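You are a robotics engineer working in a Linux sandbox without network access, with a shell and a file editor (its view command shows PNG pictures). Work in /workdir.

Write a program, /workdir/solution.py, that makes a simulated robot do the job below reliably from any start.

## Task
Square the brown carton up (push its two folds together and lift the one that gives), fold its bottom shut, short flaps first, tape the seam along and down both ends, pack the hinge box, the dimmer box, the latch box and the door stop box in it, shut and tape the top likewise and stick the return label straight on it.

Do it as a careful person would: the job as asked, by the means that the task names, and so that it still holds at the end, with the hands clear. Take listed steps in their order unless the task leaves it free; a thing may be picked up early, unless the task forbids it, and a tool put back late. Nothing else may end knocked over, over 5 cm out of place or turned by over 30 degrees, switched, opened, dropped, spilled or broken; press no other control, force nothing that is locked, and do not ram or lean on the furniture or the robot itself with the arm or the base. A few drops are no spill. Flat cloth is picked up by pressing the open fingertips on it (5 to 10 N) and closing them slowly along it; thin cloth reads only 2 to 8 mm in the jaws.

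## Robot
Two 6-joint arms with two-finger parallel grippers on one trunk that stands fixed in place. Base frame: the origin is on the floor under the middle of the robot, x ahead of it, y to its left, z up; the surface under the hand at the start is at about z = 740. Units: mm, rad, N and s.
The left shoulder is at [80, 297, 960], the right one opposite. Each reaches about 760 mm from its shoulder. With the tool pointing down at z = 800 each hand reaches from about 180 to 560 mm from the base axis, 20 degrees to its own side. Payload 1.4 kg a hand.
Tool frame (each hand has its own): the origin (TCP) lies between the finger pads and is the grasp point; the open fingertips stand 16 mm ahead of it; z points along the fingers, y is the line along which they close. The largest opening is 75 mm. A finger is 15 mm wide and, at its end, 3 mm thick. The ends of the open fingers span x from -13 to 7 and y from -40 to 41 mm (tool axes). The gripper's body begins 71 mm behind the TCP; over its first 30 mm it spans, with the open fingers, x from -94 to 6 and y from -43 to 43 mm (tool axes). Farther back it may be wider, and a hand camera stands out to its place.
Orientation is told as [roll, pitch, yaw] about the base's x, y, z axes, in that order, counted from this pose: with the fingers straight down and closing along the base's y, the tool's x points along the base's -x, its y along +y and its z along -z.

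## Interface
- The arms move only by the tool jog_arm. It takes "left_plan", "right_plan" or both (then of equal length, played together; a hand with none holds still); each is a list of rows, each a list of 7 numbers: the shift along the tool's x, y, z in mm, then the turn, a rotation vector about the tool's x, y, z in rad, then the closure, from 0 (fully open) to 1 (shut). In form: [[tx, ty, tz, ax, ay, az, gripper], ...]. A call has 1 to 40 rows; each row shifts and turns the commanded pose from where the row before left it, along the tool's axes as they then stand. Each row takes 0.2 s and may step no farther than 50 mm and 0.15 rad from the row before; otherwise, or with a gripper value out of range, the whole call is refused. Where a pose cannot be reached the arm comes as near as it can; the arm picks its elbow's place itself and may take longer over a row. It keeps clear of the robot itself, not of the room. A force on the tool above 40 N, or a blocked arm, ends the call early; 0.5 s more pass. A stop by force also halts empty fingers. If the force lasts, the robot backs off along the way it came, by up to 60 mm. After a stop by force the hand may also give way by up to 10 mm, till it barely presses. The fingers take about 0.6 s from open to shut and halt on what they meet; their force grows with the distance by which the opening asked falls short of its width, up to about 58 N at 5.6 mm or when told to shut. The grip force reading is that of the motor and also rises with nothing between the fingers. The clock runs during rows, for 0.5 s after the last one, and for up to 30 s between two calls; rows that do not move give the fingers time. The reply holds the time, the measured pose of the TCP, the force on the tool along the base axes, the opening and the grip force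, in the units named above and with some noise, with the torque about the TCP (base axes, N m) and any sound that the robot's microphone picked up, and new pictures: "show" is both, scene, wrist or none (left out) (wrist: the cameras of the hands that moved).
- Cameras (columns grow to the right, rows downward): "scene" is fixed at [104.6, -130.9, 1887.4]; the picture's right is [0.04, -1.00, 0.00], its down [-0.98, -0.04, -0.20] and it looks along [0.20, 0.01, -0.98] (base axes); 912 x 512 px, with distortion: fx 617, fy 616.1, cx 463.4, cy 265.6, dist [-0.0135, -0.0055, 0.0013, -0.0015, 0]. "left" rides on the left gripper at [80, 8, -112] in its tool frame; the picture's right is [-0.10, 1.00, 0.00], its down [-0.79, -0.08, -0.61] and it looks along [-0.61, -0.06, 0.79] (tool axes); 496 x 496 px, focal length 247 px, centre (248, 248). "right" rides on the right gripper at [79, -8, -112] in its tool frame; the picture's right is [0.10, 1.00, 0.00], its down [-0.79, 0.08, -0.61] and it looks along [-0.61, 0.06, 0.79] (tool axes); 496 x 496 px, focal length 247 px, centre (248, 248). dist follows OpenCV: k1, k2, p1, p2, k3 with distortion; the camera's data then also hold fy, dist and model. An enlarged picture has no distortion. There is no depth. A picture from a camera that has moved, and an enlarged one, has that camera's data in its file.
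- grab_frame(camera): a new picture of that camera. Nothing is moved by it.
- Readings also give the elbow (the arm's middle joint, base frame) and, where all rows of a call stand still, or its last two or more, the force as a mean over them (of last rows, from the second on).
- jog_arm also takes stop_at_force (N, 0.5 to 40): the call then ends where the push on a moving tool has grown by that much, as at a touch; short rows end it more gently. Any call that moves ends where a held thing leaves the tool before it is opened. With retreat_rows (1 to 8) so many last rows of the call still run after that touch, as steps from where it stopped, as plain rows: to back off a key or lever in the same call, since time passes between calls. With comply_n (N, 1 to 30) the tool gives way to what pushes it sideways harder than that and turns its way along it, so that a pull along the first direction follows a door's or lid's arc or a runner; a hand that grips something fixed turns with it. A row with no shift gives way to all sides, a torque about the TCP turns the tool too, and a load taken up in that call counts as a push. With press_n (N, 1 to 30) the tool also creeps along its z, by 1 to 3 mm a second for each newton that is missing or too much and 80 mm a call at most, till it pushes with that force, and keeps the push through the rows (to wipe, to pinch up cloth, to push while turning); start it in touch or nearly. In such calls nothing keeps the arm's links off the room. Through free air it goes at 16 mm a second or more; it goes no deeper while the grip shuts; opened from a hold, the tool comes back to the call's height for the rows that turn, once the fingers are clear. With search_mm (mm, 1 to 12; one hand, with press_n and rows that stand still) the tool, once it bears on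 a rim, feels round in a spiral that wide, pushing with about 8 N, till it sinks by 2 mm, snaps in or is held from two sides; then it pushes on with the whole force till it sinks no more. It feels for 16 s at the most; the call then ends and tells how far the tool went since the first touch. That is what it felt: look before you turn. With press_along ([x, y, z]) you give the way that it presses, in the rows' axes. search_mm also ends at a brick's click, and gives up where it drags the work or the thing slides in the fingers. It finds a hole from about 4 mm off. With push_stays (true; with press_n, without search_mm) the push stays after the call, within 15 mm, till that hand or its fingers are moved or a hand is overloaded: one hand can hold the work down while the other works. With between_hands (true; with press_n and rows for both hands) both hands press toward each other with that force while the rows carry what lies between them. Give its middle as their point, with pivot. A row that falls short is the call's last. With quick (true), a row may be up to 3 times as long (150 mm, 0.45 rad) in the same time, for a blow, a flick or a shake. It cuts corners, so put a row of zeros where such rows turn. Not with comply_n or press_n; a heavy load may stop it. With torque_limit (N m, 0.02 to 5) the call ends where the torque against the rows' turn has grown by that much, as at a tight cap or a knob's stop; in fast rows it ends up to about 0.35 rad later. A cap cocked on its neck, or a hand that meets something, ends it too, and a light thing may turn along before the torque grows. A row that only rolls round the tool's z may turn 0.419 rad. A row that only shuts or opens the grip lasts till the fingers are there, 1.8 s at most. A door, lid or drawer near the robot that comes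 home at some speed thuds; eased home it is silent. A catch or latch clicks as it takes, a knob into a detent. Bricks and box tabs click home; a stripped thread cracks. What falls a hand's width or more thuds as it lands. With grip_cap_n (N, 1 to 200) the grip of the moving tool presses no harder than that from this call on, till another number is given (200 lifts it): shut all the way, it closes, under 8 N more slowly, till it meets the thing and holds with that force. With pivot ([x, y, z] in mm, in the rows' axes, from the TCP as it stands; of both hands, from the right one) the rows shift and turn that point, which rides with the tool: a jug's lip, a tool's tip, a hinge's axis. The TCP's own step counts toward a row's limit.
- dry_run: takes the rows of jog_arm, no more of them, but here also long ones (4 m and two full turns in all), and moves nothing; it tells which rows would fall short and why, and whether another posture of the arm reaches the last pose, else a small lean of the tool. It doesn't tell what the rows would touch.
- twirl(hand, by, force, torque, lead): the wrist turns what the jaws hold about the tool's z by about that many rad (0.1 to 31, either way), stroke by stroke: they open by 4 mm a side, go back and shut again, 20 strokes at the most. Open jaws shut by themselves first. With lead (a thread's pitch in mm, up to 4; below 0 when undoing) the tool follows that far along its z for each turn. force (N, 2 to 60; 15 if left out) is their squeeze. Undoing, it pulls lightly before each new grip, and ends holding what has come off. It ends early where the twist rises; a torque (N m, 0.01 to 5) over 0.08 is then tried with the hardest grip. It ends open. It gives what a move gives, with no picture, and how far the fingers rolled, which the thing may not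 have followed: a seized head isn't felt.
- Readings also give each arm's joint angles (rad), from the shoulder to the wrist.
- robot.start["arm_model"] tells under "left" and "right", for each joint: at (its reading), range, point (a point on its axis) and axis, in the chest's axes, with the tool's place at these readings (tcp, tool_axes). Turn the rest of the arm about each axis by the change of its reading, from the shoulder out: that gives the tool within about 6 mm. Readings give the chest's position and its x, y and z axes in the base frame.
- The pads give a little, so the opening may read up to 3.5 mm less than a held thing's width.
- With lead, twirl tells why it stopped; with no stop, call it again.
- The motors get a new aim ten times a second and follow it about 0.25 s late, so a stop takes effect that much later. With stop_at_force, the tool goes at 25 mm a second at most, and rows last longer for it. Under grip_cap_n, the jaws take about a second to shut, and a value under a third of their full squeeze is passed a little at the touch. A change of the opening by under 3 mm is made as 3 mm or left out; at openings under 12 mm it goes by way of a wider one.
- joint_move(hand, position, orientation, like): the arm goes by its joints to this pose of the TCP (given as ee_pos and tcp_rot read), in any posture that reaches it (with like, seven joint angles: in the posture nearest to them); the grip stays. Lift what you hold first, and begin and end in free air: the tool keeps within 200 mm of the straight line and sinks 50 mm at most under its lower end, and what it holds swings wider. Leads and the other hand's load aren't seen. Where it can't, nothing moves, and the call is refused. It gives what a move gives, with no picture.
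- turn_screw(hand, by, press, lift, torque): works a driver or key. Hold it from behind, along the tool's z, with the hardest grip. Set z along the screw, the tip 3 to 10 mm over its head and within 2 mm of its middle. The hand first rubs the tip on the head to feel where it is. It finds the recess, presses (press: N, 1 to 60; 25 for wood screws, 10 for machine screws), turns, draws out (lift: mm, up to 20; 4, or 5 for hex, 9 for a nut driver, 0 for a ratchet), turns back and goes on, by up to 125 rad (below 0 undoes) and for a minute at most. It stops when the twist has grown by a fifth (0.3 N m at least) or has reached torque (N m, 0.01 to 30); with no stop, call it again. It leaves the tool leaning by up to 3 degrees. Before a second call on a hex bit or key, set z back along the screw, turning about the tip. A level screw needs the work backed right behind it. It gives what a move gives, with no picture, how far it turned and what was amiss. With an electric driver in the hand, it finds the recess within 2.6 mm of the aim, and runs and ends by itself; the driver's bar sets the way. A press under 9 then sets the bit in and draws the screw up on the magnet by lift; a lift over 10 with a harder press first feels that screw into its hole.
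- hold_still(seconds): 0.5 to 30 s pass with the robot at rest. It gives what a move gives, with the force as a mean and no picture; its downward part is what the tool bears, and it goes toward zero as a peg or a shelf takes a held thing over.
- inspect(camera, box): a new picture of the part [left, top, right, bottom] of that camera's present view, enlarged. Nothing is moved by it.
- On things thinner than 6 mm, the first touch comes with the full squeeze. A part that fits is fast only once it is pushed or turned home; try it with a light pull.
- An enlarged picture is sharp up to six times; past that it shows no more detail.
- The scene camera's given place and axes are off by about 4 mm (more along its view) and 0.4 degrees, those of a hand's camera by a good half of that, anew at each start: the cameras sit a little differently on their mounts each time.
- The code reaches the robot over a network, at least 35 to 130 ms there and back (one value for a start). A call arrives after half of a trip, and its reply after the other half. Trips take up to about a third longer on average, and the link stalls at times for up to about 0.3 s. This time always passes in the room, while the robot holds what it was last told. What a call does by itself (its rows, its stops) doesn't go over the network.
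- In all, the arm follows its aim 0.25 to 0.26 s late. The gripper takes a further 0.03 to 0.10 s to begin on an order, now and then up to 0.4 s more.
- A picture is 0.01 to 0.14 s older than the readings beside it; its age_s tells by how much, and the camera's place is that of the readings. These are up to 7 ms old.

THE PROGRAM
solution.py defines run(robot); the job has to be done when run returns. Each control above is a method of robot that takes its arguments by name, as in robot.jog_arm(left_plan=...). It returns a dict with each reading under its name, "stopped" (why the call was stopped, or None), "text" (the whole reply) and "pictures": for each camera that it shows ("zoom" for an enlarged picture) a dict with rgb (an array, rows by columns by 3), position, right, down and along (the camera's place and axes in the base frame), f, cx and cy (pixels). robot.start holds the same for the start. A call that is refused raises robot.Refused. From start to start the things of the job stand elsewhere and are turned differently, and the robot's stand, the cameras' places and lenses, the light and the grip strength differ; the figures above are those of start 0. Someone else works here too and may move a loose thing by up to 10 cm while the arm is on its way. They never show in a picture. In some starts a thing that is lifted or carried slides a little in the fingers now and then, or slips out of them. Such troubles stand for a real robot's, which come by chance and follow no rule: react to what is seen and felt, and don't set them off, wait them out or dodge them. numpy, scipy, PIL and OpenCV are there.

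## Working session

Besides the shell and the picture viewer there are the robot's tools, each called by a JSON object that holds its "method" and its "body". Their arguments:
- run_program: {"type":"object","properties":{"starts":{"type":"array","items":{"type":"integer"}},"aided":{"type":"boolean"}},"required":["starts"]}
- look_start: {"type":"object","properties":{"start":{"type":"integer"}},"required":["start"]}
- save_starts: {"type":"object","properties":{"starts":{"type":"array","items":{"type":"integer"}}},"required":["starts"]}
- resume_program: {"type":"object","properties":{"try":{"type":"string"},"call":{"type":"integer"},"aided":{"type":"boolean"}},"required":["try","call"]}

Start 0 reads:
time: 0.0
left_ee_pos: [303.7, 252.9, 1023.5]
left_tcp_rot: [0.002, 0.0, 0.0]
left_force: [0.6, 1.0, -0.1]
left_ft_torque: [-0.01, 0.01, 0.03]
left_grip_width: 75.0
left_grasp_force: 0.1
left_joint angles: [0.164, 0.086, 0.0, 1.564, 1.492, 1.573, 0.164]
left_elbow: [101.9, 293.1, 1223.0]
right_ee_pos: [271.8, -10.8, 957.1]
right_tcp_rot: [0.004, 0.004, 0.002]
right_force: [0.2, -1.1, -0.4]
right_ft_torque: [0.0, -0.02, 0.01]
right_grip_width: 75.0
right_grasp_force: 0.0
right_joint angles: [0.845, 0.447, 0.0, 1.368, 1.326, 1.566, 0.843]
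right_elbow: [148.9, -200.0, 1197.9]
chest position: [0.0, -0.2, 959.9]
chest axes: [[1.0, -0.0004, 0.0], [0.0004, 1.0, 0.0], [0.0, 0.0, 1.0]]
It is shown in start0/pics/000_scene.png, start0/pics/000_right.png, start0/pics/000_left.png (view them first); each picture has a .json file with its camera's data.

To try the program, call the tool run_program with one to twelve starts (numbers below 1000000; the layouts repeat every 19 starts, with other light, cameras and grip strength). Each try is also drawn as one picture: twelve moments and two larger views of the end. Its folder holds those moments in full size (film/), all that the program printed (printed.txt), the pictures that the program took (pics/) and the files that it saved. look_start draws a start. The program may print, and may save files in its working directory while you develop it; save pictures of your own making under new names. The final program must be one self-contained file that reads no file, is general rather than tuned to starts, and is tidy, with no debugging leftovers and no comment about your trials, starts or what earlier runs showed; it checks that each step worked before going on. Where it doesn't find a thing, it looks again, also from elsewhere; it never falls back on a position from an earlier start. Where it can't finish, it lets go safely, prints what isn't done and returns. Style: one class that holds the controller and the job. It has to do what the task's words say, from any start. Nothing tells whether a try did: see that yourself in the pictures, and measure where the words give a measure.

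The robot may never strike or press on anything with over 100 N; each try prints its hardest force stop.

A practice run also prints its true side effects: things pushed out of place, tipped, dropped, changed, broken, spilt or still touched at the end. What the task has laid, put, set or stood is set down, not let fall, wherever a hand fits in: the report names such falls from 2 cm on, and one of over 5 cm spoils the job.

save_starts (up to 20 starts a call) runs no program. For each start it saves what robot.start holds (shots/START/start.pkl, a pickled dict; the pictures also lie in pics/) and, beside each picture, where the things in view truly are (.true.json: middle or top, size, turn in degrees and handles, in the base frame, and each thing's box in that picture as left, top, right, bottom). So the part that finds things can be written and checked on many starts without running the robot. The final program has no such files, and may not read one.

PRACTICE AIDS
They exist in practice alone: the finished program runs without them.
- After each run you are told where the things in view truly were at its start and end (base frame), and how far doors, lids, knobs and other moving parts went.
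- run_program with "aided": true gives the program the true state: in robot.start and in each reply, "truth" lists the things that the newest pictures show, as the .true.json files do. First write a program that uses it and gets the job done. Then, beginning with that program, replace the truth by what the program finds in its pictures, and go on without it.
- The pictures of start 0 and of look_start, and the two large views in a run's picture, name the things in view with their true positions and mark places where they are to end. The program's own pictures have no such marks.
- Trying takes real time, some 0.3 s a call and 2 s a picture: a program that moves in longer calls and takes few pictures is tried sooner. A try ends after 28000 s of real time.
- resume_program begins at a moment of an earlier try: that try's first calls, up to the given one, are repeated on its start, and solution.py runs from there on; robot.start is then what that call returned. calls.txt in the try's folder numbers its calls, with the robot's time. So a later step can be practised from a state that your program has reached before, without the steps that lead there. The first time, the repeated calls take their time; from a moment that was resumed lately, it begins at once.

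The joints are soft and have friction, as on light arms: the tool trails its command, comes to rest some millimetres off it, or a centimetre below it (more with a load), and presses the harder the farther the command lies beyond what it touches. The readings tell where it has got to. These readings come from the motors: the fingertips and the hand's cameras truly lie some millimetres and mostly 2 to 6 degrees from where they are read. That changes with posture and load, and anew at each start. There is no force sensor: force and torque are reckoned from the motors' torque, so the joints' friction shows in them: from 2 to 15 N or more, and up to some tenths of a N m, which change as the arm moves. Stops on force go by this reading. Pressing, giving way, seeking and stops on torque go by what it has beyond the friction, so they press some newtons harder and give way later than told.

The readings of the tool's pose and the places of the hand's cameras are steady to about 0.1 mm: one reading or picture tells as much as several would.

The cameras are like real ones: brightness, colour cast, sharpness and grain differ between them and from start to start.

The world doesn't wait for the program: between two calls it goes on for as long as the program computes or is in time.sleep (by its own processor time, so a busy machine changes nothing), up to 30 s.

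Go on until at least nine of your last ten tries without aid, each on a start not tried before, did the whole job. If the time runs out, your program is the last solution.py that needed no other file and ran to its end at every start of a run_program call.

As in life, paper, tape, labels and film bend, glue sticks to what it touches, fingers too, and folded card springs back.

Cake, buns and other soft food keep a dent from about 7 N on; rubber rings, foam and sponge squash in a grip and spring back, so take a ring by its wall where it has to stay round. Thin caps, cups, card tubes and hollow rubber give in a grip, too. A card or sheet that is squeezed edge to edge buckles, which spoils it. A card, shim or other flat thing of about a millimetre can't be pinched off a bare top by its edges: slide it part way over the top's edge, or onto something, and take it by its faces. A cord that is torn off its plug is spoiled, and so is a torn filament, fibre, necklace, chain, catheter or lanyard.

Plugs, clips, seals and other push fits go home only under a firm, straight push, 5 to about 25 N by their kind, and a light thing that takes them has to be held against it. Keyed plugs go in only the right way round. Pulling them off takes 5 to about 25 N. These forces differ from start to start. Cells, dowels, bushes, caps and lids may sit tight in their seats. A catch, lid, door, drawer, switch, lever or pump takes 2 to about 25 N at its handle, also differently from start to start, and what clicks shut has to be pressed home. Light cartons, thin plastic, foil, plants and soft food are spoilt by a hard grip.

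```bash
cd /workdir; ls -laR . | head -50; cat start0/pics/*.json; nproc; free -g; python3 -c "import cv2, scipy, numpy; print(cv2.__version__, scipy.__version__, numpy.__version__)"; pip list 2>/dev/null
```

```text
.:
total 16
drwxr-xr-x  4 agent agent 4096 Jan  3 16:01 .
drwxr-xr-x 22 root  root  4096 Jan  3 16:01 ..
drwxr-xr-x  2 agent agent 4096 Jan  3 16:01 pics
drwxr-xr-x  3 agent agent 4096 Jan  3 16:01 start0

./pics:
total 8
drwxr-xr-x 2 agent agent 4096 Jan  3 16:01 .
drwxr-xr-x 4 agent agent 4096 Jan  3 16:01 ..

./start0:
total 12
drwxr-xr-x 3 agent agent 4096 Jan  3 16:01 .
drwxr-xr-x 4 agent agent 4096 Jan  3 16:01 ..
drwxr-xr-x 2 agent agent 4096 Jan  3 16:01 pics

./start0/pics:
total 1320
drwxr-xr-x 2 agent agent   4096 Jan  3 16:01 .
drwxr-xr-x 3 agent agent   4096 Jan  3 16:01 ..
-rw-r--r-- 1 agent agent    197 Jan  1  1970 000_left.json
-rw-r--r-- 1 agent agent 330956 Jan  1  1970 000_left.png
-rw-r--r-- 1 agent agent    194 Jan  1  1970 000_right.json
-rw-r--r-- 1 agent agent 289245 Jan  1  1970 000_right.png
-rw-r--r-- 1 agent agent    277 Jan  1  1970 000_scene.json
-rw-r--r-- 1 agent agent 708216 Jan  1  1970 000_scene.png
{"position": [225.2, 260.6, 1134.7], "right": [0.0978, 0.9952, 0.0016], "down": [0.7865, -0.0782, 0.6126], "along": [0.6098, -0.0587, -0.7904], "f": 246.8, "cx": 248.0, "cy": 248.0, "age_s": 0.021}{"position": [192.3, -18.3, 1070.3], "right": [-0.0991, 0.9951, 0.004], "down": [0.7894, 0.0762, 0.6093], "along": [0.6059, 0.0635, -0.793], "f": 246.8, "cx": 248.0, "cy": 248.0, "age_s": 0.034}{"position": [104.6, -130.9, 1887.4], "right": [0.0416, -0.9991, 0.0], "down": [-0.9783, -0.0407, -0.2031], "along": [0.2029, 0.0084, -0.9792], "f": 617.0, "cx": 463.4, "cy": 265.6, "fy": 616.1, "dist": [-0.0135, -0.0055, 0.0013, -0.0015, 0],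 "model": "radial", "age_s": 0.097}2
               total        used        free      shared  buff/cache   available
Mem:               3           0           3           0           0           3
Swap:              0           0           0
4.12.0 1.16.1 2.3.5
```

View /workdir/start0/pics/000_scene.png

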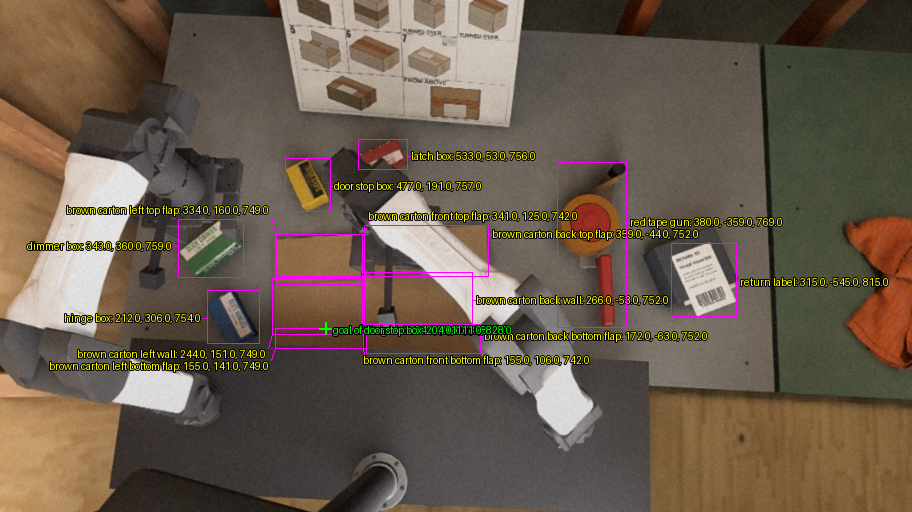

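View /workdir/start0/pics/000_right.png

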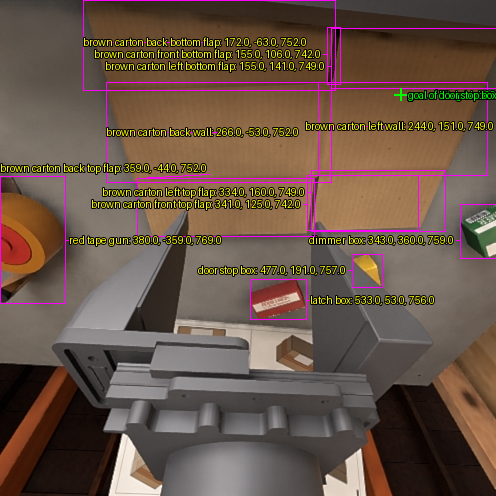

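View /workdir/start0/pics/000_left.png

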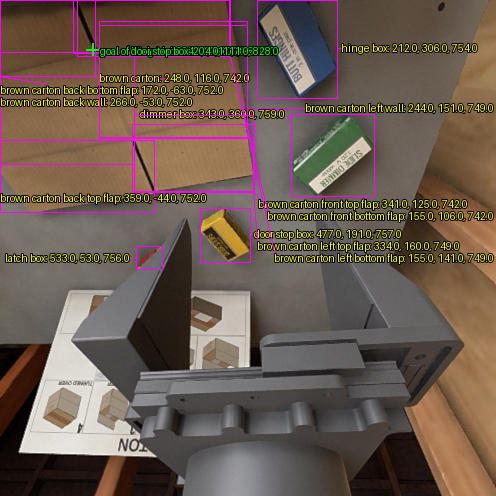

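{"method": "save_starts", "body": {"starts": [0,1,2,3,4,5,6,7,8,9,10,11,12,13,14,15,16,17,18]}}

```text
shots/0: start.pkl, pics/000_scene.true.json, pics/000_right.true.json, pics/000_left.true.json
shots/1: start.pkl, pics/000_scene.true.json, pics/000_right.true.json, pics/000_left.true.json
shots/2: start.pkl, pics/000_scene.true.json, pics/000_right.true.json, pics/000_left.true.json
shots/3: start.pkl, pics/000_scene.true.json, pics/000_right.true.json, pics/000_left.true.json
shots/4: start.pkl, pics/000_scene.true.json, pics/000_right.true.json, pics/000_left.true.json
shots/5: start.pkl, pics/000_scene.true.json, pics/000_right.true.json, pics/000_left.true.json
shots/6: start.pkl, pics/000_scene.true.json, pics/000_right.true.json, pics/000_left.true.json
shots/7: start.pkl, pics/000_scene.true.json, pics/000_right.true.json, pics/000_left.true.json
shots/8: start.pkl, pics/000_scene.true.json, pics/000_right.true.json, pics/000_left.true.json
shots/9: start.pkl, pics/000_scene.true.json, pics/000_right.true.json, pics/000_left.true.json
shots/10: start.pkl, pics/000_scene.true.json, pics/000_right.true.json, pics/000_left.true.json
shots/11: start.pkl, pics/000_scene.true.json, pics/000_right.true.json, pics/000_left.true.json
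shots/12: start.pkl, pics/000_scene.true.json, pics/000_right.true.json, pics/000_left.true.json
shots/13: start.pkl, pics/000_scene.true.json, pics/000_right.true.json, pics/000_left.true.json
shots/14: start.pkl, pics/000_scene.true.json, pics/000_right.true.json, pics/000_left.true.json
shots/15: start.pkl, pics/000_scene.true.json, pics/000_right.true.json, pics/000_left.true.json
shots/16: start.pkl, pics/000_scene.true.json, pics/000_right.true.json, pics/000_left.true.json
shots/17: start.pkl, pics/000_scene.true.json, pics/000_right.true.json, pics/000_left.true.json
shots/18: start.pkl, pics/000_scene.true.json, pics/000_right.true.json, pics/000_left.true.json
```

```bash
cd /workdir; ls shots/0 shots/0/pics; python3 -c "
import json
d=json.load(open('shots/0/pics/000_scene.true.json'))
print(type(d))
for t in (d if isinstance(d,list) else d.items()): print(t)
"; python3 -c "
import pickle
d=pickle.load(open('shots/0/start.pkl','rb'))
for k,v in d.items():
    if k!='pictures': print(k,':',v)
for k,v in d['pictures'].items(): print(k,{a:(b if a!='rgb' else b.shape) for a,b in v.items()})
"
```

```text
shots/0:
pics
start.pkl

shots/0/pics:
000_left.json
000_left.png
000_left.true.json
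000_right.json
000_right.png
000_right.true.json
000_scene.json
000_scene.png
000_scene.true.json
<class 'dict'>
('time_s', 0.0)
('things', [{'name': 'brown carton', 'centre': [248.0, 116.0, 742.0], 'size': [240.0, 101.0, 4.0], 'yaw': -84.0, 'tilt': 0, 'foot_top_z': [740.0, 743.0]}, {'name': 'hinge box', 'centre': [212.0, 306.0, 754.0], 'size': [95.0, 52.0, 28.0], 'yaw': -147.0, 'tilt': 0, 'foot_top_z': [740.0, 768.0], 'box': [207, 290, 259, 343]}, {'name': 'brown carton inside', 'top': [204.0, 111.0, 828.0], 'size': [228.0, 158.0], 'yaw': -84.0}, {'name': 'dimmer box', 'centre': [343.0, 360.0, 759.0], 'size': [100.0, 54.0, 38.0], 'yaw': -47.0, 'tilt': 0, 'foot_top_z': [740.0, 778.0], 'box': [178, 219, 243, 277]}, {'name': 'latch box', 'centre': [533.0, 53.0, 756.0], 'size': [90.0, 45.0, 32.0], 'yaw': 119.0, 'tilt': 0, 'foot_top_z': [740.0, 772.0], 'box': [358, 139, 407, 169]}, {'name': 'door stop box', 'centre': [477.0, 191.0, 757.0], 'size': [85.0, 50.0, 34.0], 'yaw': -150.0, 'tilt': 0, 'foot_top_z': [740.0, 774.0], 'box': [285, 158, 330, 211]}, {'name': 'return label', 'centre': [315.0, -545.0, 815.0], 'size': [76.0, 114.0, 0.0], 'yaw': -67.0, 'tilt': 0, 'foot_top_z': [814.0, 816.0], 'box': [671, 243, 736, 316]}, {'name': 'brown carton back wall', 'centre': [266.0, -53.0, 752.0], 'moves': 'turns', 'axis': [-0.99, -0.1, 0.0], 'pivot': [278.0, -173.0, 750.0], 'now': 178.0, 'shut_open': [90.0, 0.0], 'box': [362, 272, 472, 330]}, {'name': 'brown carton back top flap', 'centre': [359.0, -44.0, 752.0], 'handles': [[393.0, -40.0, 752.0]], 'moves': 'turns', 'axis': [-0.1, 0.99, 0.0], 'pivot': [316.0, -48.0, 752.0], 'now': 0.0, 'shut_open': [90.0, 0.0], 'box': [364, 225, 488, 276]}, {'name': 'brown carton back bottom flap', 'centre': [172.0, -63.0, 752.0], 'handles': [[142.0,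 -105.0, 752.0]], 'moves': 'turns', 'axis': [0.1, -0.99, 0.0], 'pivot': [215.0, -58.0, 752.0], 'now': 0.0, 'shut_open': [90.0, 0.0], 'box': [366, 324, 480, 353]}, {'name': 'brown carton front top flap', 'centre': [341.0, 125.0, 742.0], 'handles': [[376.0, 129.0, 742.0]], 'moves': 'turns', 'axis': [0.1, -0.99, 0.0], 'pivot': [298.0, 121.0, 742.0], 'now': 0.0, 'shut_open': [90.0, 0.0], 'box': [276, 234, 364, 276]}, {'name': 'brown carton left wall', 'centre': [244.0, 151.0, 749.0], 'moves': 'turns', 'axis': [-0.99, -0.1, 0.0], 'pivot': [253.0, 66.0, 750.0], 'now': 2.0, 'shut_open': [90.0, 0.0], 'box': [272, 278, 364, 334]}, {'name': 'brown carton front bottom flap', 'centre': [155.0, 106.0, 742.0], 'handles': [[116.0, 141.0, 742.0]], 'moves': 'turns', 'axis': [-0.1, 0.99, 0.0], 'pivot': [198.0, 111.0, 742.0], 'now': 0.0, 'shut_open': [90.0, 0.0], 'box': [363, 330, 366, 348]}, {'name': 'brown carton left top flap', 'centre': [334.0, 160.0, 749.0], 'handles': [[368.0, 164.0, 749.0]], 'moves': 'turns', 'axis': [-0.1, 0.99, -0.03], 'pivot': [291.0, 156.0, 749.0], 'now': 0.0, 'shut_open': [90.0, 0.0], 'box': [275, 234, 362, 284]}, {'name': 'brown carton left bottom flap', 'centre': [155.0, 141.0, 749.0], 'handles': [[123.0, 111.0, 750.0]], 'moves': 'turns', 'axis': [0.1, -0.99, 0.03], 'pivot': [198.0, 146.0, 749.0], 'now': 0.0, 'shut_open': [90.0, 0.0], 'box': [275, 328, 363, 348]}, {'name': 'red tape gun', 'centre': [380.0, -359.0, 769.0], 'size': [307.0, 125.0, 58.0], 'yaw': 3.0, 'tilt': 0, 'foot_top_z': [740.0, 798.0], 'handles': [[288.0, -382.0, 769.0]], 'box': [557, 162, 626, 327]}])
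stopped : None
text : time: 0.0
left_ee_pos: [303.7, 252.9, 1023.5]
left_tcp_rot: [0.002, 0.0, 0.0]
left_force: [0.6, 1.0, -0.1]
left_ft_torque: [-0.01, 0.01, 0.03]
left_grip_width: 75.0
left_grasp_force: 0.1
left_joint angles: [0.164, 0.086, 0.0, 1.564, 1.492, 1.573, 0.164]
left_elbow: [101.9, 293.1, 1223.0]
right_ee_pos: [271.8, -10.8, 957.1]
right_tcp_rot: [0.004, 0.004, 0.002]
right_force: [0.2, -1.1, -0.4]
right_ft_torque: [0.0, -0.02, 0.01]
right_grip_width: 75.0
right_grasp_force: 0.0
right_joint angles: [0.845, 0.447, 0.0, 1.368, 1.326, 1.566, 0.843]
right_elbow: [148.9, -200.0, 1197.9]
chest position: [0.0, -0.2, 959.9]
chest axes: [[1.0, -0.0004, 0.0], [0.0004, 1.0, 0.0], [0.0, 0.0, 1.0]]
time : 0.0
left_ee_pos : [303.7, 252.9, 1023.5]
left_tcp_rot : [0.002, 0.0, 0.0]
left_force : [0.6, 1.0, -0.1]
left_ft_torque : [-0.01, 0.01, 0.03]
left_grip_width : 75.0
left_grasp_force : 0.1
left_joint angles : [0.164, 0.086, 0.0, 1.564, 1.492, 1.573, 0.164]
left_elbow : [101.9, 293.1, 1223.0]
right_ee_pos : [271.8, -10.8, 957.1]
right_tcp_rot : [0.004, 0.004, 0.002]
right_force : [0.2, -1.1, -0.4]
right_ft_torque : [0.0, -0.02, 0.01]
right_grip_width : 75.0
right_grasp_force : 0.0
right_joint angles : [0.845, 0.447, 0.0, 1.368, 1.326, 1.566, 0.843]
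right_elbow : [148.9, -200.0, 1197.9]
chest position : [0.0, -0.2, 959.9]
chest axes : [[1.0, -0.0004, 0.0], [0.0004, 1.0, 0.0], [0.0, 0.0, 1.0]]
arm_model : {'left': {'at': [0.16319, 0.085, 0.0, 1.56382, 1.49208, 1.57219, 0.16336], 'range': [[-2.58309, 3.01942], [-1.53589, 2.05949], [0.0, 0.0], [0.03491, 3.05433], [-1.53589, 1.53589], [0.03491, 3.10669], [-2.05949, 2.05949]], 'point': [[60.0, 300.0, -40.9], [79.7, 296.7, 0.0], [79.7, 296.7, 0.0], [101.9, 293.1, 263.0], [347.5, 252.6, 303.7], [386.5, 246.2, 229.7], [347.6, 252.7, 194.4]], 'axis': [[0.0, 0.0, -1.0], [0.1625, 0.9867, 0.0], [0.0, 0.0, 0.0], [0.1625, 0.9867, 0.0], [0.1625, 0.9867, 0.0], [0.9867, -0.1625, 0.0005], [-0.0007, -0.0013, 1.0]], 'slides': [False, False, False, False, False, False, False], 'tcp': [303.7, 252.9, 63.4], 'tool_axes': [[-1.0, -0.0001, -0.0007], [-0.0002, 1.0, 0.0013], [0.0007, 0.0013, -1.0]]}, 'right': {'at': [0.84456, 0.44628, 0.0, 1.36834, 1.3268, 1.56573, 0.84282], 'range': [[-2.58309, 3.01942], [-1.53589, 2.05949], [0.0, 0.0], [0.03491, 3.05433], [-1.53589, 1.53589], [0.03491, 3.10669], [-2.05949, 2.05949]], 'point': [[60.0, -300.0, -40.9], [73.3, -285.0, 0.0], [73.3, -285.0, 0.0], [148.9, -199.8, 238.1], [316.4, -11.3, 237.2], [342.7, 18.3, 163.2], [316.3, -11.1, 127.9]], 'axis': [[0.0, 0.0, 1.0], [-0.7477, 0.6641, 0.0], [0.0, 0.0, 0.0], [-0.7477, 0.6641, 0.0], [-0.7477, 0.6641, 0.0], [-0.6641, -0.7477, -0.0002], [-0.0037, 0.0035, -1.0]], 'slides': [False, False, False, False, False, False, False], 'tcp': [271.8, -10.7, -2.9], 'tool_axes': [[-1.0, -0.0018, 0.0037], [-0.0018, 1.0, 0.0036], [-0.0037, 0.0035, -1.0]]}}
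scene {'position': array([ 104.6, -130.9, 1887.4]), 'right': array([ 0.0416, -0.9991,  0.    ]), 'down': array([-0.9783, -0.0407, -0.2031]), 'along': array([ 0.2029,  0.0084, -0.9792]), 'f': 617.0, 'cx': 463.4, 'cy': 265.6, 'fy': 616.1, 'dist': array([-0.0135, -0.0055,  0.0013, -0.0015,  0.    ]), 'model': 'radial', 'age_s': 0.097, 'rgb': (512, 912, 3)}
right {'position': array([ 192.3,  -18.3, 1070.3]), 'right': array([-0.0991,  0.9951,  0.004 ]), 'down': array([0.7894, 0.0762, 0.6093]), 'along': array([ 0.6059,  0.0635, -0.793 ]), 'f': 246.8, 'cx': 248.0, 'cy': 248.0, 'age_s': 0.034, 'rgb': (496, 496, 3)}
left {'position': array([ 225.2,  260.6, 1134.7]), 'right': array([0.0978, 0.9952, 0.0016]), 'down': array([ 0.7865, -0.0782,  0.6126]), 'along': array([ 0.6098, -0.0587, -0.7904]), 'f': 246.8, 'cx': 248.0, 'cy': 248.0, 'age_s': 0.021, 'rgb': (496, 496, 3)}
```

```bash
cd /workdir; cat > /tmp/a.py <<'E'
import json,pickle
import numpy as np
for s in range(19):
    d=json.load(open(f'shots/{s}/pics/000_scene.true.json'))
    T={t['name']:t for t in d['things']}
    st=pickle.load(open(f'shots/{s}/start.pkl','rb'))
    def f(n):
        if n not in T: return '-'
        t=T[n]; c=t.get('centre',t.get('top'))
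        return '%d,%d,%d@%d'%(*c,t['yaw'])
    print(s,'cart',f('brown carton'),T['brown carton']['size'] if 'brown carton' in T else '', 'gun',f('red tape gun'),'lab',f('return label'),'|',f('hinge box'),f('dimmer box'),f('latch box'),f('door stop box'), [n for n in T if not any(k in n for k in ['brown carton','hinge box','dimmer box','latch box','door stop box','return label','red tape gun'])])
    print('    chest',st['chest position'],'cam',st['pictures']['scene']['position'],st['pictures']['scene']['f'], 'L',st['left_ee_pos'],'R',st['right_ee_pos'])
E
python3 /tmp/a.py
python3 -c "
from PIL import Image
W=Image.new('RGB',(912*2,512*3))
for i,s in enumerate([1,2,3,4,5,6]):
    W.paste(Image.open(f'shots/{s}/pics/000_scene.png'),((i%2)*912,(i//2)*512))
W.save('/tmp/m.png')"
```

```text
0 cart 248,116,742@-84 [240.0, 101.0, 4.0] gun 380,-359,769@3 lab 315,-545,815@-67 | 212,306,754@-147 343,360,759@-47 533,53,756@119 477,191,757@-150 []
    chest [0.0, -0.2, 959.9] cam [ 104.6 -130.9 1887.4] 617.0 L [303.7, 252.9, 1023.5] R [271.8, -10.8, 957.1]
1 cart 363,109,742@-73 [240.0, 101.0, 4.0] gun 504,-230,769@4 lab 436,-440,815@-78 | 378,297,754@-175 314,411,759@138 612,282,756@-78 457,453,757@-34 []
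    chest [-0.0, 0.1, 960.0] cam [  29.7  139.1 2185.5] 700.9 L [268.6, 288.0, 1026.7] R [272.5, -0.5, 956.8]
2 cart -  gun 519,-145,769@7 lab 524,-342,815@-77 | 350,395,754@94 431,543,759@0 686,470,756@-144 557,471,757@-9 []
    chest [-0.2, 0.1, 959.9] cam [ 172.5 -602.9 1580. ] 498.1 L [295.0, 378.1, 957.5] R [271.2, 23.6, 956.5]
3 cart 454,94,742@-91 [240.0, 101.0, 4.0] gun 467,-297,769@1 lab 547,-432,815@-91 | 422,362,754@162 612,295,759@-5 541,393,756@92 653,150,757@-8 []
    chest [-0.1, -0.0, 960.0] cam [-7.0000e-01  4.9250e+02  1.7035e+03] 573.5 L [264.6, 584.7, 958.5] R [272.0, -24.2, 956.7]
4 cart -  gun - lab 631,-307,815@-85 | 323,444,754@-68 431,485,759@-105 632,495,756@91 661,351,757@-172 []
    chest [0.1, 0.2, 959.8] cam [ 185.4 -464.  1642.3] 521.6 L [288.1, 326.1, 957.4] R [272.0, 19.0, 956.7]
5 cart -  gun 512,-191,769@-2 lab 531,-358,815@-101 | 397,406,754@146 590,495,759@-67 759,445,756@168 674,348,757@130 []
    chest [0.2, 0.1, 960.2] cam [ 285.3  266.5 1857.3] 581.0 L [295.0, 375.7, 1022.7] R [271.5, 25.0, 956.3]
6 cart 405,155,742@-93 [240.0, 101.0, 4.0] gun 459,-214,769@-7 lab 459,-424,815@-70 | 349,374,754@-88 531,391,759@120 664,255,756@-96 622,99,757@-71 ['label feeder']
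    chest [-0.1, -0.2, 959.9] cam [  95.2 -139.9 1817.6] 575.4 L [334.0, 350.4, 996.1] R [302.3, -390.9, 954.1]
7 cart 448,107,742@-96 [240.0, 101.0, 4.0] gun - lab 494,-426,815@-96 | 356,306,754@56 448,328,759@-98 352,422,756@41 656,370,757@70 []
    chest [-0.1, 0.0, 959.9] cam [-629.6 -801.7 2077.2] 700.9 L [355.1, 358.1, 957.1] R [271.7, -11.5, 957.2]
8 cart 353,120,742@-89 [240.0, 101.0, 4.0] gun 379,-271,769@3 lab 464,-403,815@-89 | 352,436,754@-103 543,418,759@-9 405,316,756@115 550,297,757@-1 []
    chest [0.1, 0.0, 960.1] cam [ 121.7  334.8 1807.9] 695.8 L [184.0, 529.3, 979.8] R [271.8, -17.3, 956.6]
9 cart 420,145,742@-73 [240.0, 101.0, 4.0] gun - lab 523,-398,815@-73 | 354,449,754@-154 634,457,759@-34 480,370,756@-67 673,332,757@-54 []
    chest [0.0, -0.1, 960.0] cam [ 346.9 -815.2 1484.1] 520.0 L [312.5, 295.0, 957.9] R [274.0, -9.8, 957.2]
10 cart 394,79,742@-97 [240.0, 101.0, 4.0] gun 516,-232,769@5 lab 558,-428,815@-101 | 274,328,754@-75 655,389,759@29 368,403,756@176 484,336,757@-56 ['label feeder']
    chest [-0.2, -0.0, 960.1] cam [ 243.8 -510.8 1740.3] 448.7 L [241.8, 598.8, 958.5] R [302.7, -390.4, 954.0]
11 cart 355,154,742@-82 [240.0, 101.0, 4.0] gun 453,-259,769@9 lab 434,-428,815@-110 | 268,425,754@-90 368,435,759@92 503,336,756@-148 623,446,757@55 []
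    chest [-0.0, 0.0, 960.0] cam [ 202.4  329.4 1889.6] 518.4 L [245.0, 307.4, 1005.2] R [268.9, 43.4, 955.9]
12 cart -  gun - lab 547,-427,815@-80 | 249,319,754@-92 339,334,759@-106 455,304,756@-171 622,338,757@82 []
    chest [-0.1, -0.0, 960.0] cam [ -740.6 -1042.2  1732.2] 700.9 L [299.6, 255.5, 1012.5] R [271.6, -13.1, 957.1]
13 cart 424,59,742@-86 [240.0, 101.0, 4.0] gun - lab 563,-457,815@-86 | 300,309,754@86 612,132,759@130 483,252,756@34 603,367,757@108 []
    chest [0.1, 0.0, 959.9] cam [ 239.9 -774.1 1572.3] 574.9 L [319.6, 231.3, 986.2] R [322.5, -88.8, 956.9]
14 cart 443,131,742@-82 [240.0, 101.0, 4.0] gun - lab 380,-447,815@-71 | 277,312,754@-115 263,446,759@176 388,373,756@89 538,406,757@36 []
    chest [-0.2, 0.1, 960.1] cam [ 134.4 -816.4 1467.4] 548.5 L [360.0, 346.1, 957.3] R [272.3, 6.6, 957.1]
15 cart 506,145,742@-90 [240.0, 101.0, 4.0] gun 523,-246,769@2 lab 604,-381,815@-90 | 397,365,754@-91 484,365,759@-92 571,364,756@-88 715,397,757@93 []
    chest [-0.1, -0.3, 960.1] cam [  77.9  603.4 1653.2] 528.0 L [196.0, 522.6, 995.5] R [272.8, -17.9, 957.0]
16 cart -  gun 405,-279,769@-11 lab 325,-447,815@-115 | 262,372,754@-76 367,340,759@-88 456,361,756@-104 537,331,757@77 []
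    chest [-0.0, -0.0, 960.0] cam [ 269.3 -710.1 1577.1] 448.8 L [287.7, 271.0, 1018.3] R [271.8, -5.9, 957.4]
17 cart 451,72,742@-82 [240.0, 101.0, 4.0] gun 432,-290,769@4 lab 535,-480,815@-90 | 363,297,754@87 371,443,759@97 559,368,756@10 737,332,757@-80 []
    chest [-0.0, -0.0, 960.1] cam [  94.6 -714.9 1571.4] 560.8 L [336.8, 312.0, 1001.8] R [264.9, -65.9, 995.3]
18 cart 276,-171,742@-133 [240.0, 101.0, 4.0] gun - lab -12,-621,815@-133 | 347,65,754@-134 461,-278,759@-146 417,6,756@-101 578,-145,757@43 ['leaflet']
    chest [0.1, 0.0, 960.0] cam [ 206.2  435.6 1708.2] 700.9 L [316.4, 348.1, 959.6] R [306.6, -299.8, 959.7]
```

View /tmp/m.png

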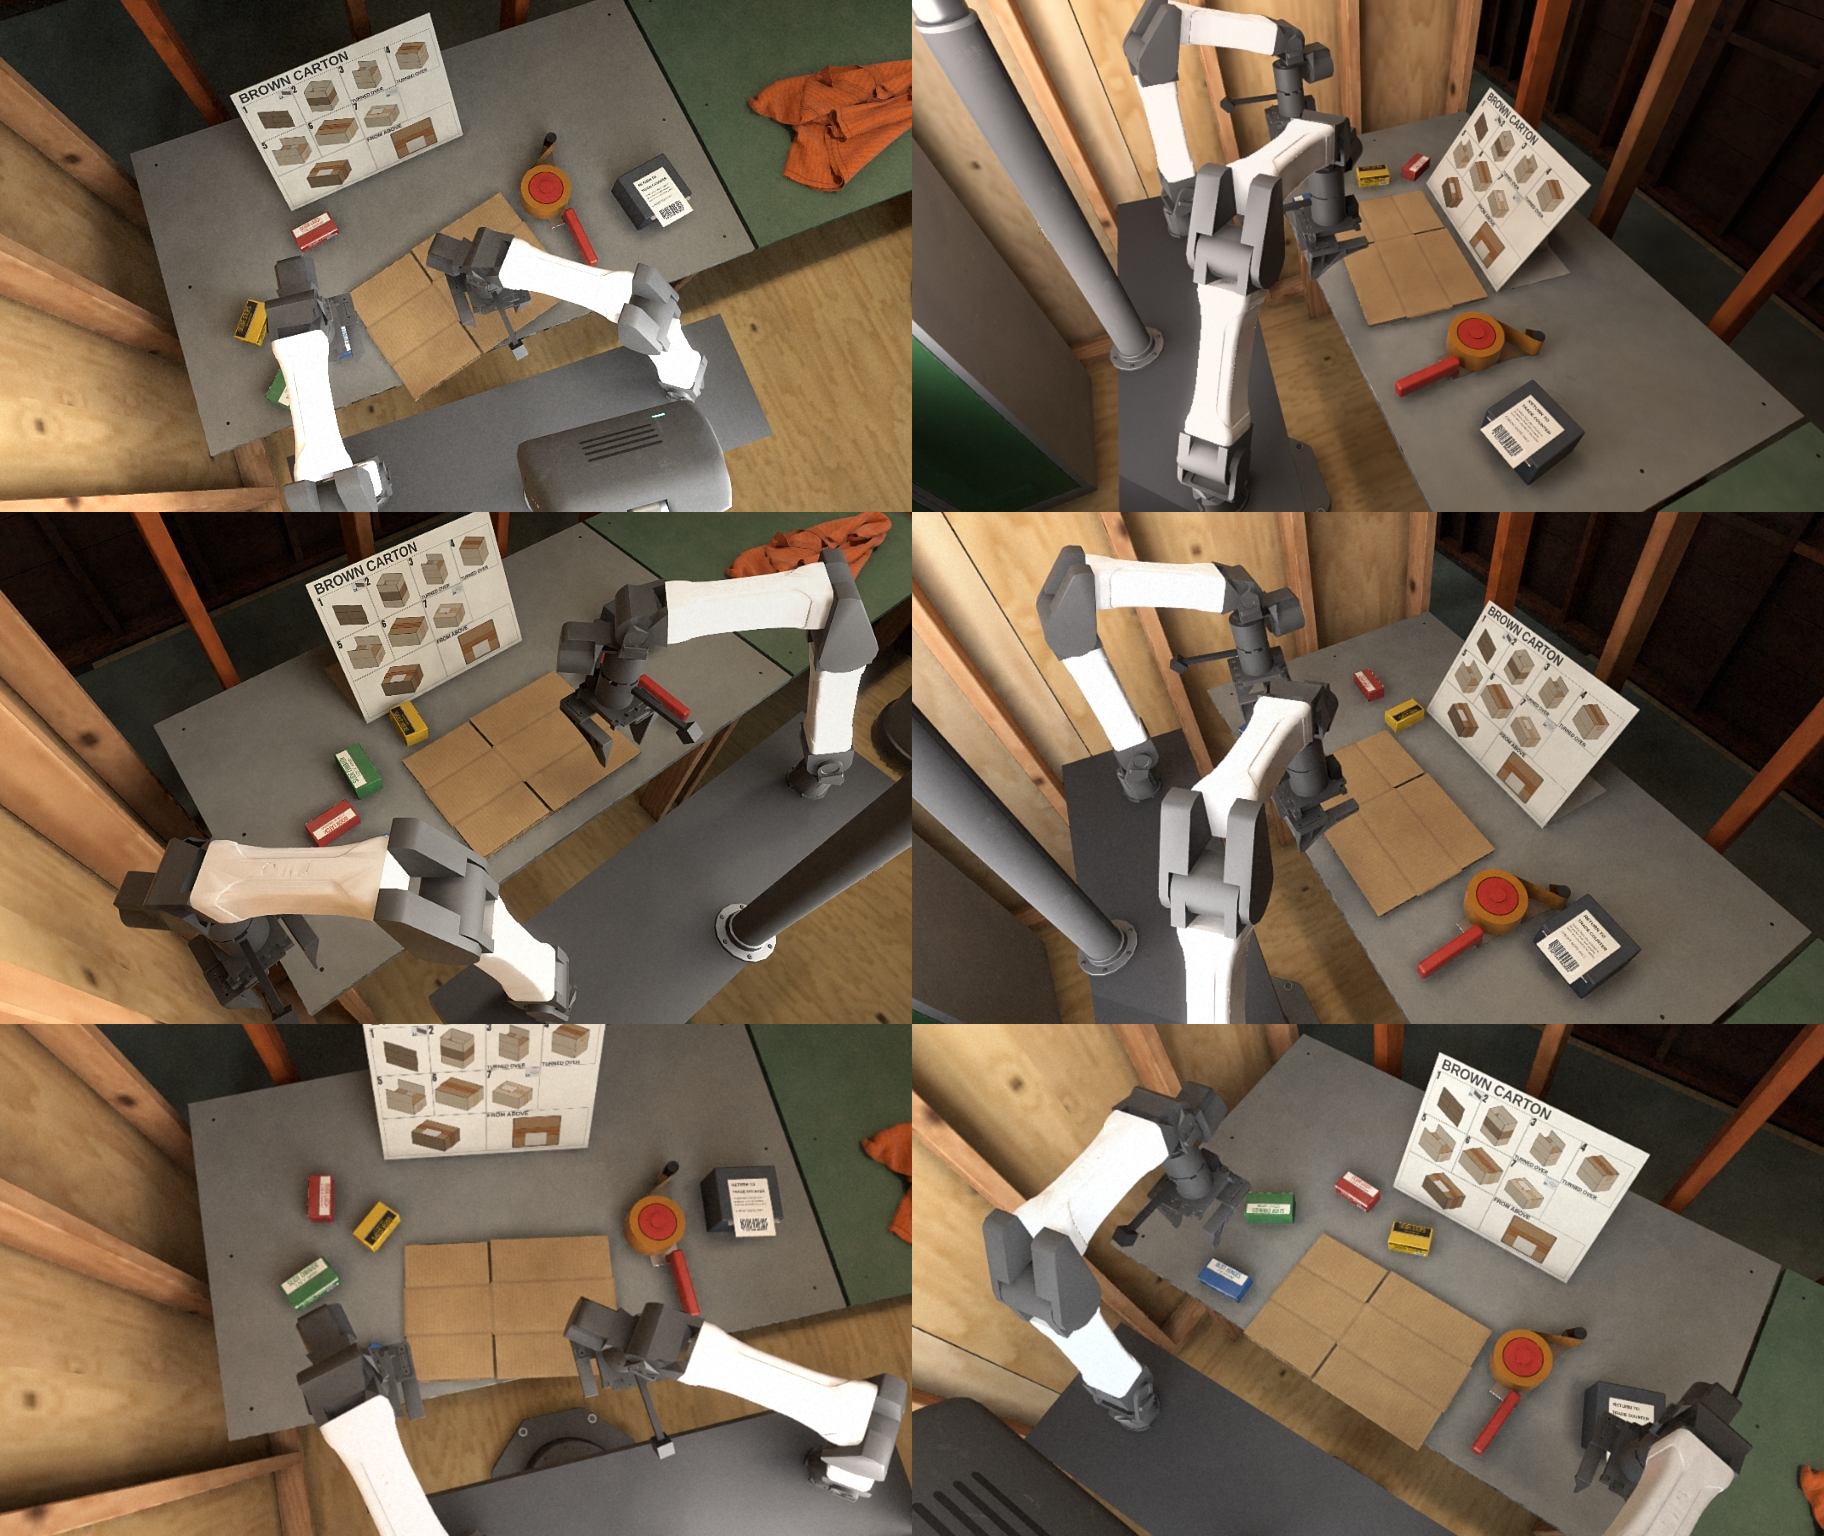

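```bash
cd /workdir; cat > solution.py <<'E'
import numpy as np
from PIL import Image
def run(robot):
    r=robot.inspect(camera='scene',box=[470,90,750,280])
    Image.fromarray(r['pictures']['zoom']['rgb']).save('card.png')
    print({k:(v if k!='rgb' else v.shape) for k,v in r['pictures']['zoom'].items()})
    print(r['text'])
    r=robot.inspect(camera='scene',box=[540,300,700,450])
    Image.fromarray(r['pictures']['zoom']['rgb']).save('gun.png')
    r=robot.inspect(camera='scene',box=[320,200,600,440])
    Image.fromarray(r['pictures']['zoom']['rgb']).save('cart.png')
    print(r.get('truth'))
    print(dir(robot))
E
```

```text
(no output)
```

{"method": "run_program", "body": {"starts": [6], "aided": true}}

```text
start 6: the program ran to its end; ended at 1 s after 3 calls; force stops 0; side effects: none; picture: runs/002_start6/film.png
truly, at the start (base frame, mm): brown carton middle [405.0, 155.0, 742.0], turned -93.0 degrees; hinge box middle [349.0, 374.0, 754.0], turned -88.0 degrees; brown carton inside top [361.0, 157.0, 828.0], turned -93.0 degrees; dimmer box middle [531.0, 391.0, 759.0], turned 120.0 degrees; latch box middle [664.0, 255.0, 756.0], turned -96.0 degrees; door stop box middle [622.0, 99.0, 757.0], turned -71.0 degrees; return label middle [459.0, -424.0, 815.0], turned -70.0 degrees; label feeder middle [484.0, -415.0, 777.0], turned -70.0 degrees; brown carton left bottom flap middle [317.0, 194.0, 749.0], turned to 0.0 degrees (shut 90.0, open 0.0); brown carton left wall middle [407.0, 190.0, 749.0], turned to 2.0 degrees (shut 90.0, open 0.0); red tape gun middle [459.0, -214.0, 769.0], turned -7.0 degrees; brown carton front bottom flap middle [311.0, 159.0, 742.0], turned to 0.0 degrees (shut 90.0, open 0.0); brown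 carton left top flap middle [497.0, 186.0, 749.0], turned to 0.0 degrees (shut 90.0, open 0.0); brown carton front top flap middle [499.0, 151.0, 742.0], turned to 0.0 degrees (shut 90.0, open 0.0); brown carton right bottom flap middle [306.0, -46.0, 745.0], turned to -0.0 degrees (shut 90.0, open 0.0); brown carton right wall middle [396.0, -50.0, 745.0], turned to 2.0 degrees (shut 90.0, open 0.0)
truly, at the end (base frame, mm): brown carton middle [405.0, 155.0, 742.0], turned -93.0 degrees; hinge box middle [349.0, 374.0, 754.0], turned -88.0 degrees; brown carton inside top [361.0, 157.0, 828.0], turned -93.0 degrees; dimmer box middle [531.0, 391.0, 759.0], turned 120.0 degrees; latch box middle [664.0, 255.0, 756.0], turned -96.0 degrees; door stop box middle [622.0, 99.0, 757.0], turned -71.0 degrees; return label middle [459.0, -424.0, 815.0], turned -70.0 degrees; label feeder middle [484.0, -415.0, 777.0], turned -70.0 degrees; brown carton left bottom flap middle [317.0, 194.0, 749.0], turned to 0.0 degrees (shut 90.0, open 0.0); brown carton left wall middle [407.0, 190.0, 749.0], turned to 2.0 degrees (shut 90.0, open 0.0); red tape gun middle [459.0, -214.0, 769.0], turned -7.0 degrees; brown carton front bottom flap middle [311.0, 159.0, 742.0], turned to 0.0 degrees (shut 90.0, open 0.0); brown carton left top flap middle [497.0, 186.0, 749.0], turned to 0.0 degrees (shut 90.0, open 0.0); brown carton front top flap middle [499.0, 151.0, 742.0], turned to 0.0 degrees (shut 90.0, open 0.0); brown carton right bottom flap middle [306.0, -46.0, 745.0], turned to -0.0 degrees (shut 90.0, open 0.0); brown carton right wall middle [396.0, -50.0, 745.0], turned to 2.0 degrees (shut 90.0, open 0.0)
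truly, parts that move: brown carton left bottom flap turns from 90 (shut) to 0 (open) degrees: 0 at the start, 0 to 0 on the way, 0 at the end; brown carton left wall turns from 90 (shut) to 0 (open) degrees: 2 at the start, 2 to 2 on the way, 2 at the end; brown carton front bottom flap turns from 90 (shut) to 0 (open) degrees: 0 at the start, 0 to 0 on the way, 0 at the end; brown carton left top flap turns from 90 (shut) to 0 (open) degrees: 0 at the start, 0 to 0 on the way, 0 at the end; brown carton front top flap turns from 90 (shut) to 0 (open) degrees: 0 at the start, 0 to 0 on the way, 0 at the end; brown carton right bottom flap turns from 90 (shut) to 0 (open) degrees: -0 at the start, -0 to -0 on the way, -0 at the end; brown carton right wall turns from 90 (shut) to 0 (open) degrees: 2 at the start, 2 to 2 on the way, 2 at the end
tilt': 0, 'foot_top_z': [740.0, 774.0]}, {'name': 'return label', 'centre': [459.0, -424.0, 815.0], 'size': [76.0, 114.0, 0.0], 'yaw': -70.0, 'tilt': 0, 'foot_top_z': [814.0, 816.0]}, {'name': 'label feeder', 'centre': [484.0, -415.0, 777.0], 'size': [120.0, 118.0, 75.0], 'yaw': -70.0, 'tilt': 0, 'foot_top_z': [740.0, 815.0]}, {'name': 'brown carton left bottom flap', 'centre': [317.0, 194.0, 749.0], 'handles': [[281.0, 169.0, 750.0]], 'moves': 'turns', 'axis': [-0.04, -1.0, 0.03], 'pivot': [360.0, 192.0, 749.0], 'now': 0.0, 'shut_open': [90.0, 0.0]}, {'name': 'brown carton left wall', 'centre': [407.0, 190.0, 749.0], 'moves': 'turns', 'axis': [-1.0, 0.04, 0.0], 'pivot': [403.0, 105.0, 750.0], 'now': 2.0, 'shut_open': [90.0, 0.0]}, {'name': 'red tape gun', 'centre': [459.0, -214.0, 769.0], 'size': [307.0, 125.0, 58.0], 'yaw': -7.0, 'tilt': 0, 'foot_top_z': [740.0, 798.0], 'handles': [[364.0, -220.0, 769.0]]}, {'name': 'brown carton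 front bottom flap', 'centre': [311.0, 159.0, 742.0], 'handles': [[278.0, 200.0, 742.0]], 'moves': 'turns', 'axis': [0.04, 1.0, 0.0], 'pivot': [355.0, 158.0, 742.0], 'now': 0.0, 'shut_open': [90.0, 0.0]}, {'name': 'brown carton left top flap', 'centre': [497.0, 186.0, 749.0], 'handles': [[531.0, 185.0, 749.0]], 'moves': 'turns', 'axis': [0.04, 1.0, -0.03], 'pivot': [453.0, 188.0, 749.0], 'now': 0.0, 'shut_open': [90.0, 0.0]}, {'name': 'brown carton front top flap', 'centre': [499.0, 151.0, 742.0], 'handles': [[534.0, 150.0, 742.0]], 'moves': 'turns', 'axis': [-0.04, -1.0, 0.0], 'pivot': [456.0, 153.0, 742.0], 'now': 0.0, 'shut_open': [90.0, 0.0]}, {'name': 'brown carton right bottom flap', 'centre': [306.0, -46.0, 745.0], 'handles': [[273.0, -17.0, 744.0]], 'moves': 'turns', 'axis': [0.04, 1.0, -0.03], 'pivot': [349.0, -47.0, 745.0], 'now': -0.0, 'shut_open': [90.0, 0.0]}, {'name': 'brown carton right wall', 'centre': [396.0, -50.0, 745.0], 'moves': 'turns', 'axis': [-1.0, 0.04, 0.0], 'pivot': [400.0, 35.0, 743.0], 'now': 2.0, 'shut_open': [90.0, 0.0]}]
['Refused', '__class__', '__copy__', '__deepcopy__', '__delattr__', '__dict__', '__dir__', '__doc__', '__eq__', '__firstlineno__', '__format__', '__ge__', '__getattr__', '__getattribute__', '__getstate__', '__gt__', '__hash__', '__init__', '__init_subclass__', '__le__', '__lt__', '__module__', '__ne__', '__new__', '__reduce__', '__reduce_ex__', '__repr__', '__setattr__', '__sizeof__', '__static_attributes__', '__str__', '__subclasshook__', '__weakref__', '_answer', '_n', 'start']
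```

```bash
cd /workdir; ls -R runs/002_start6 | head -40; cut -c1-600 runs/002_start6/printed.txt | head -30; cat runs/002_start6/calls.txt
```

```text
runs/002_start6:
calls.txt
card.png
cart.png
film
film.png
gun.png
pics
printed.txt
solution.py

runs/002_start6/film:
00_0s.png
01_0s.png
02_0s.png
03_0s.png
04_0s.png
05_0s.png
06_1s.png
07_1s.png
08_1s.png
09_1s.png
10_1s.png
11_1s.png

runs/002_start6/pics:
000_left.json
000_left.png
000_right.json
000_right.png
000_scene.json
000_scene.png
001_zoom.json
001_zoom.png
002_zoom.json
002_zoom.png
003_zoom.json
003_zoom.png
{'position': array([  95.2, -139.9, 1817.6]), 'right': array([ 0.5132, -0.8582,  0.    ]), 'down': array([-0.7895, -0.4722, -0.392 ]), 'along': array([ 0.3365,  0.2012, -0.9199]), 'f': 1540.8, 'cx': 60.0, 'cy': 475.1, 'age_s': 0.103, 'rgb': (514, 912, 3)}
2.68 times; it has an f, cx and cy of its own
[{'name': 'brown carton', 'centre': [405.0, 155.0, 742.0], 'size': [240.0, 101.0, 4.0], 'yaw': -93.0, 'tilt': 0, 'foot_top_z': [740.0, 743.0]}, {'name': 'hinge box', 'centre': [349.0, 374.0, 754.0], 'size': [95.0, 52.0, 28.0], 'yaw': -88.0, 'tilt': 0, 'foot_top_z': [740.0, 768.0]}, {'name': 'brown carton inside', 'top': [361.0, 157.0, 828.0], 'size': [228.0, 158.0], 'yaw': -93.0}, {'name': 'dimmer box', 'centre': [531.0, 391.0, 759.0], 'size': [100.0, 54.0, 38.0], 'yaw': 120.0, 'tilt': 0, 'foot_top_z': [740.0, 778.0]}, {'name': 'latch box', 'centre': [664.0, 255.0, 756.0], 'size': [90.0, 45.0,
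['Refused', '__class__', '__copy__', '__deepcopy__', '__delattr__', '__dict__', '__dir__', '__doc__', '__eq__', '__firstlineno__', '__format__', '__ge__', '__getattr__', '__getattribute__', '__getstate__', '__gt__', '__hash__', '__init__', '__init_subclass__', '__le__', '__lt__', '__module__', '__ne__', '__new__', '__reduce__', '__reduce_ex__', '__repr__', '__setattr__', '__sizeof__', '__static_attributes__', '__str__', '__subclasshook__', '__weakref__', '_answer', '_n', 'start']
1 0.1 s inspect
2 0.6 s inspect
3 1.1 s inspect
```

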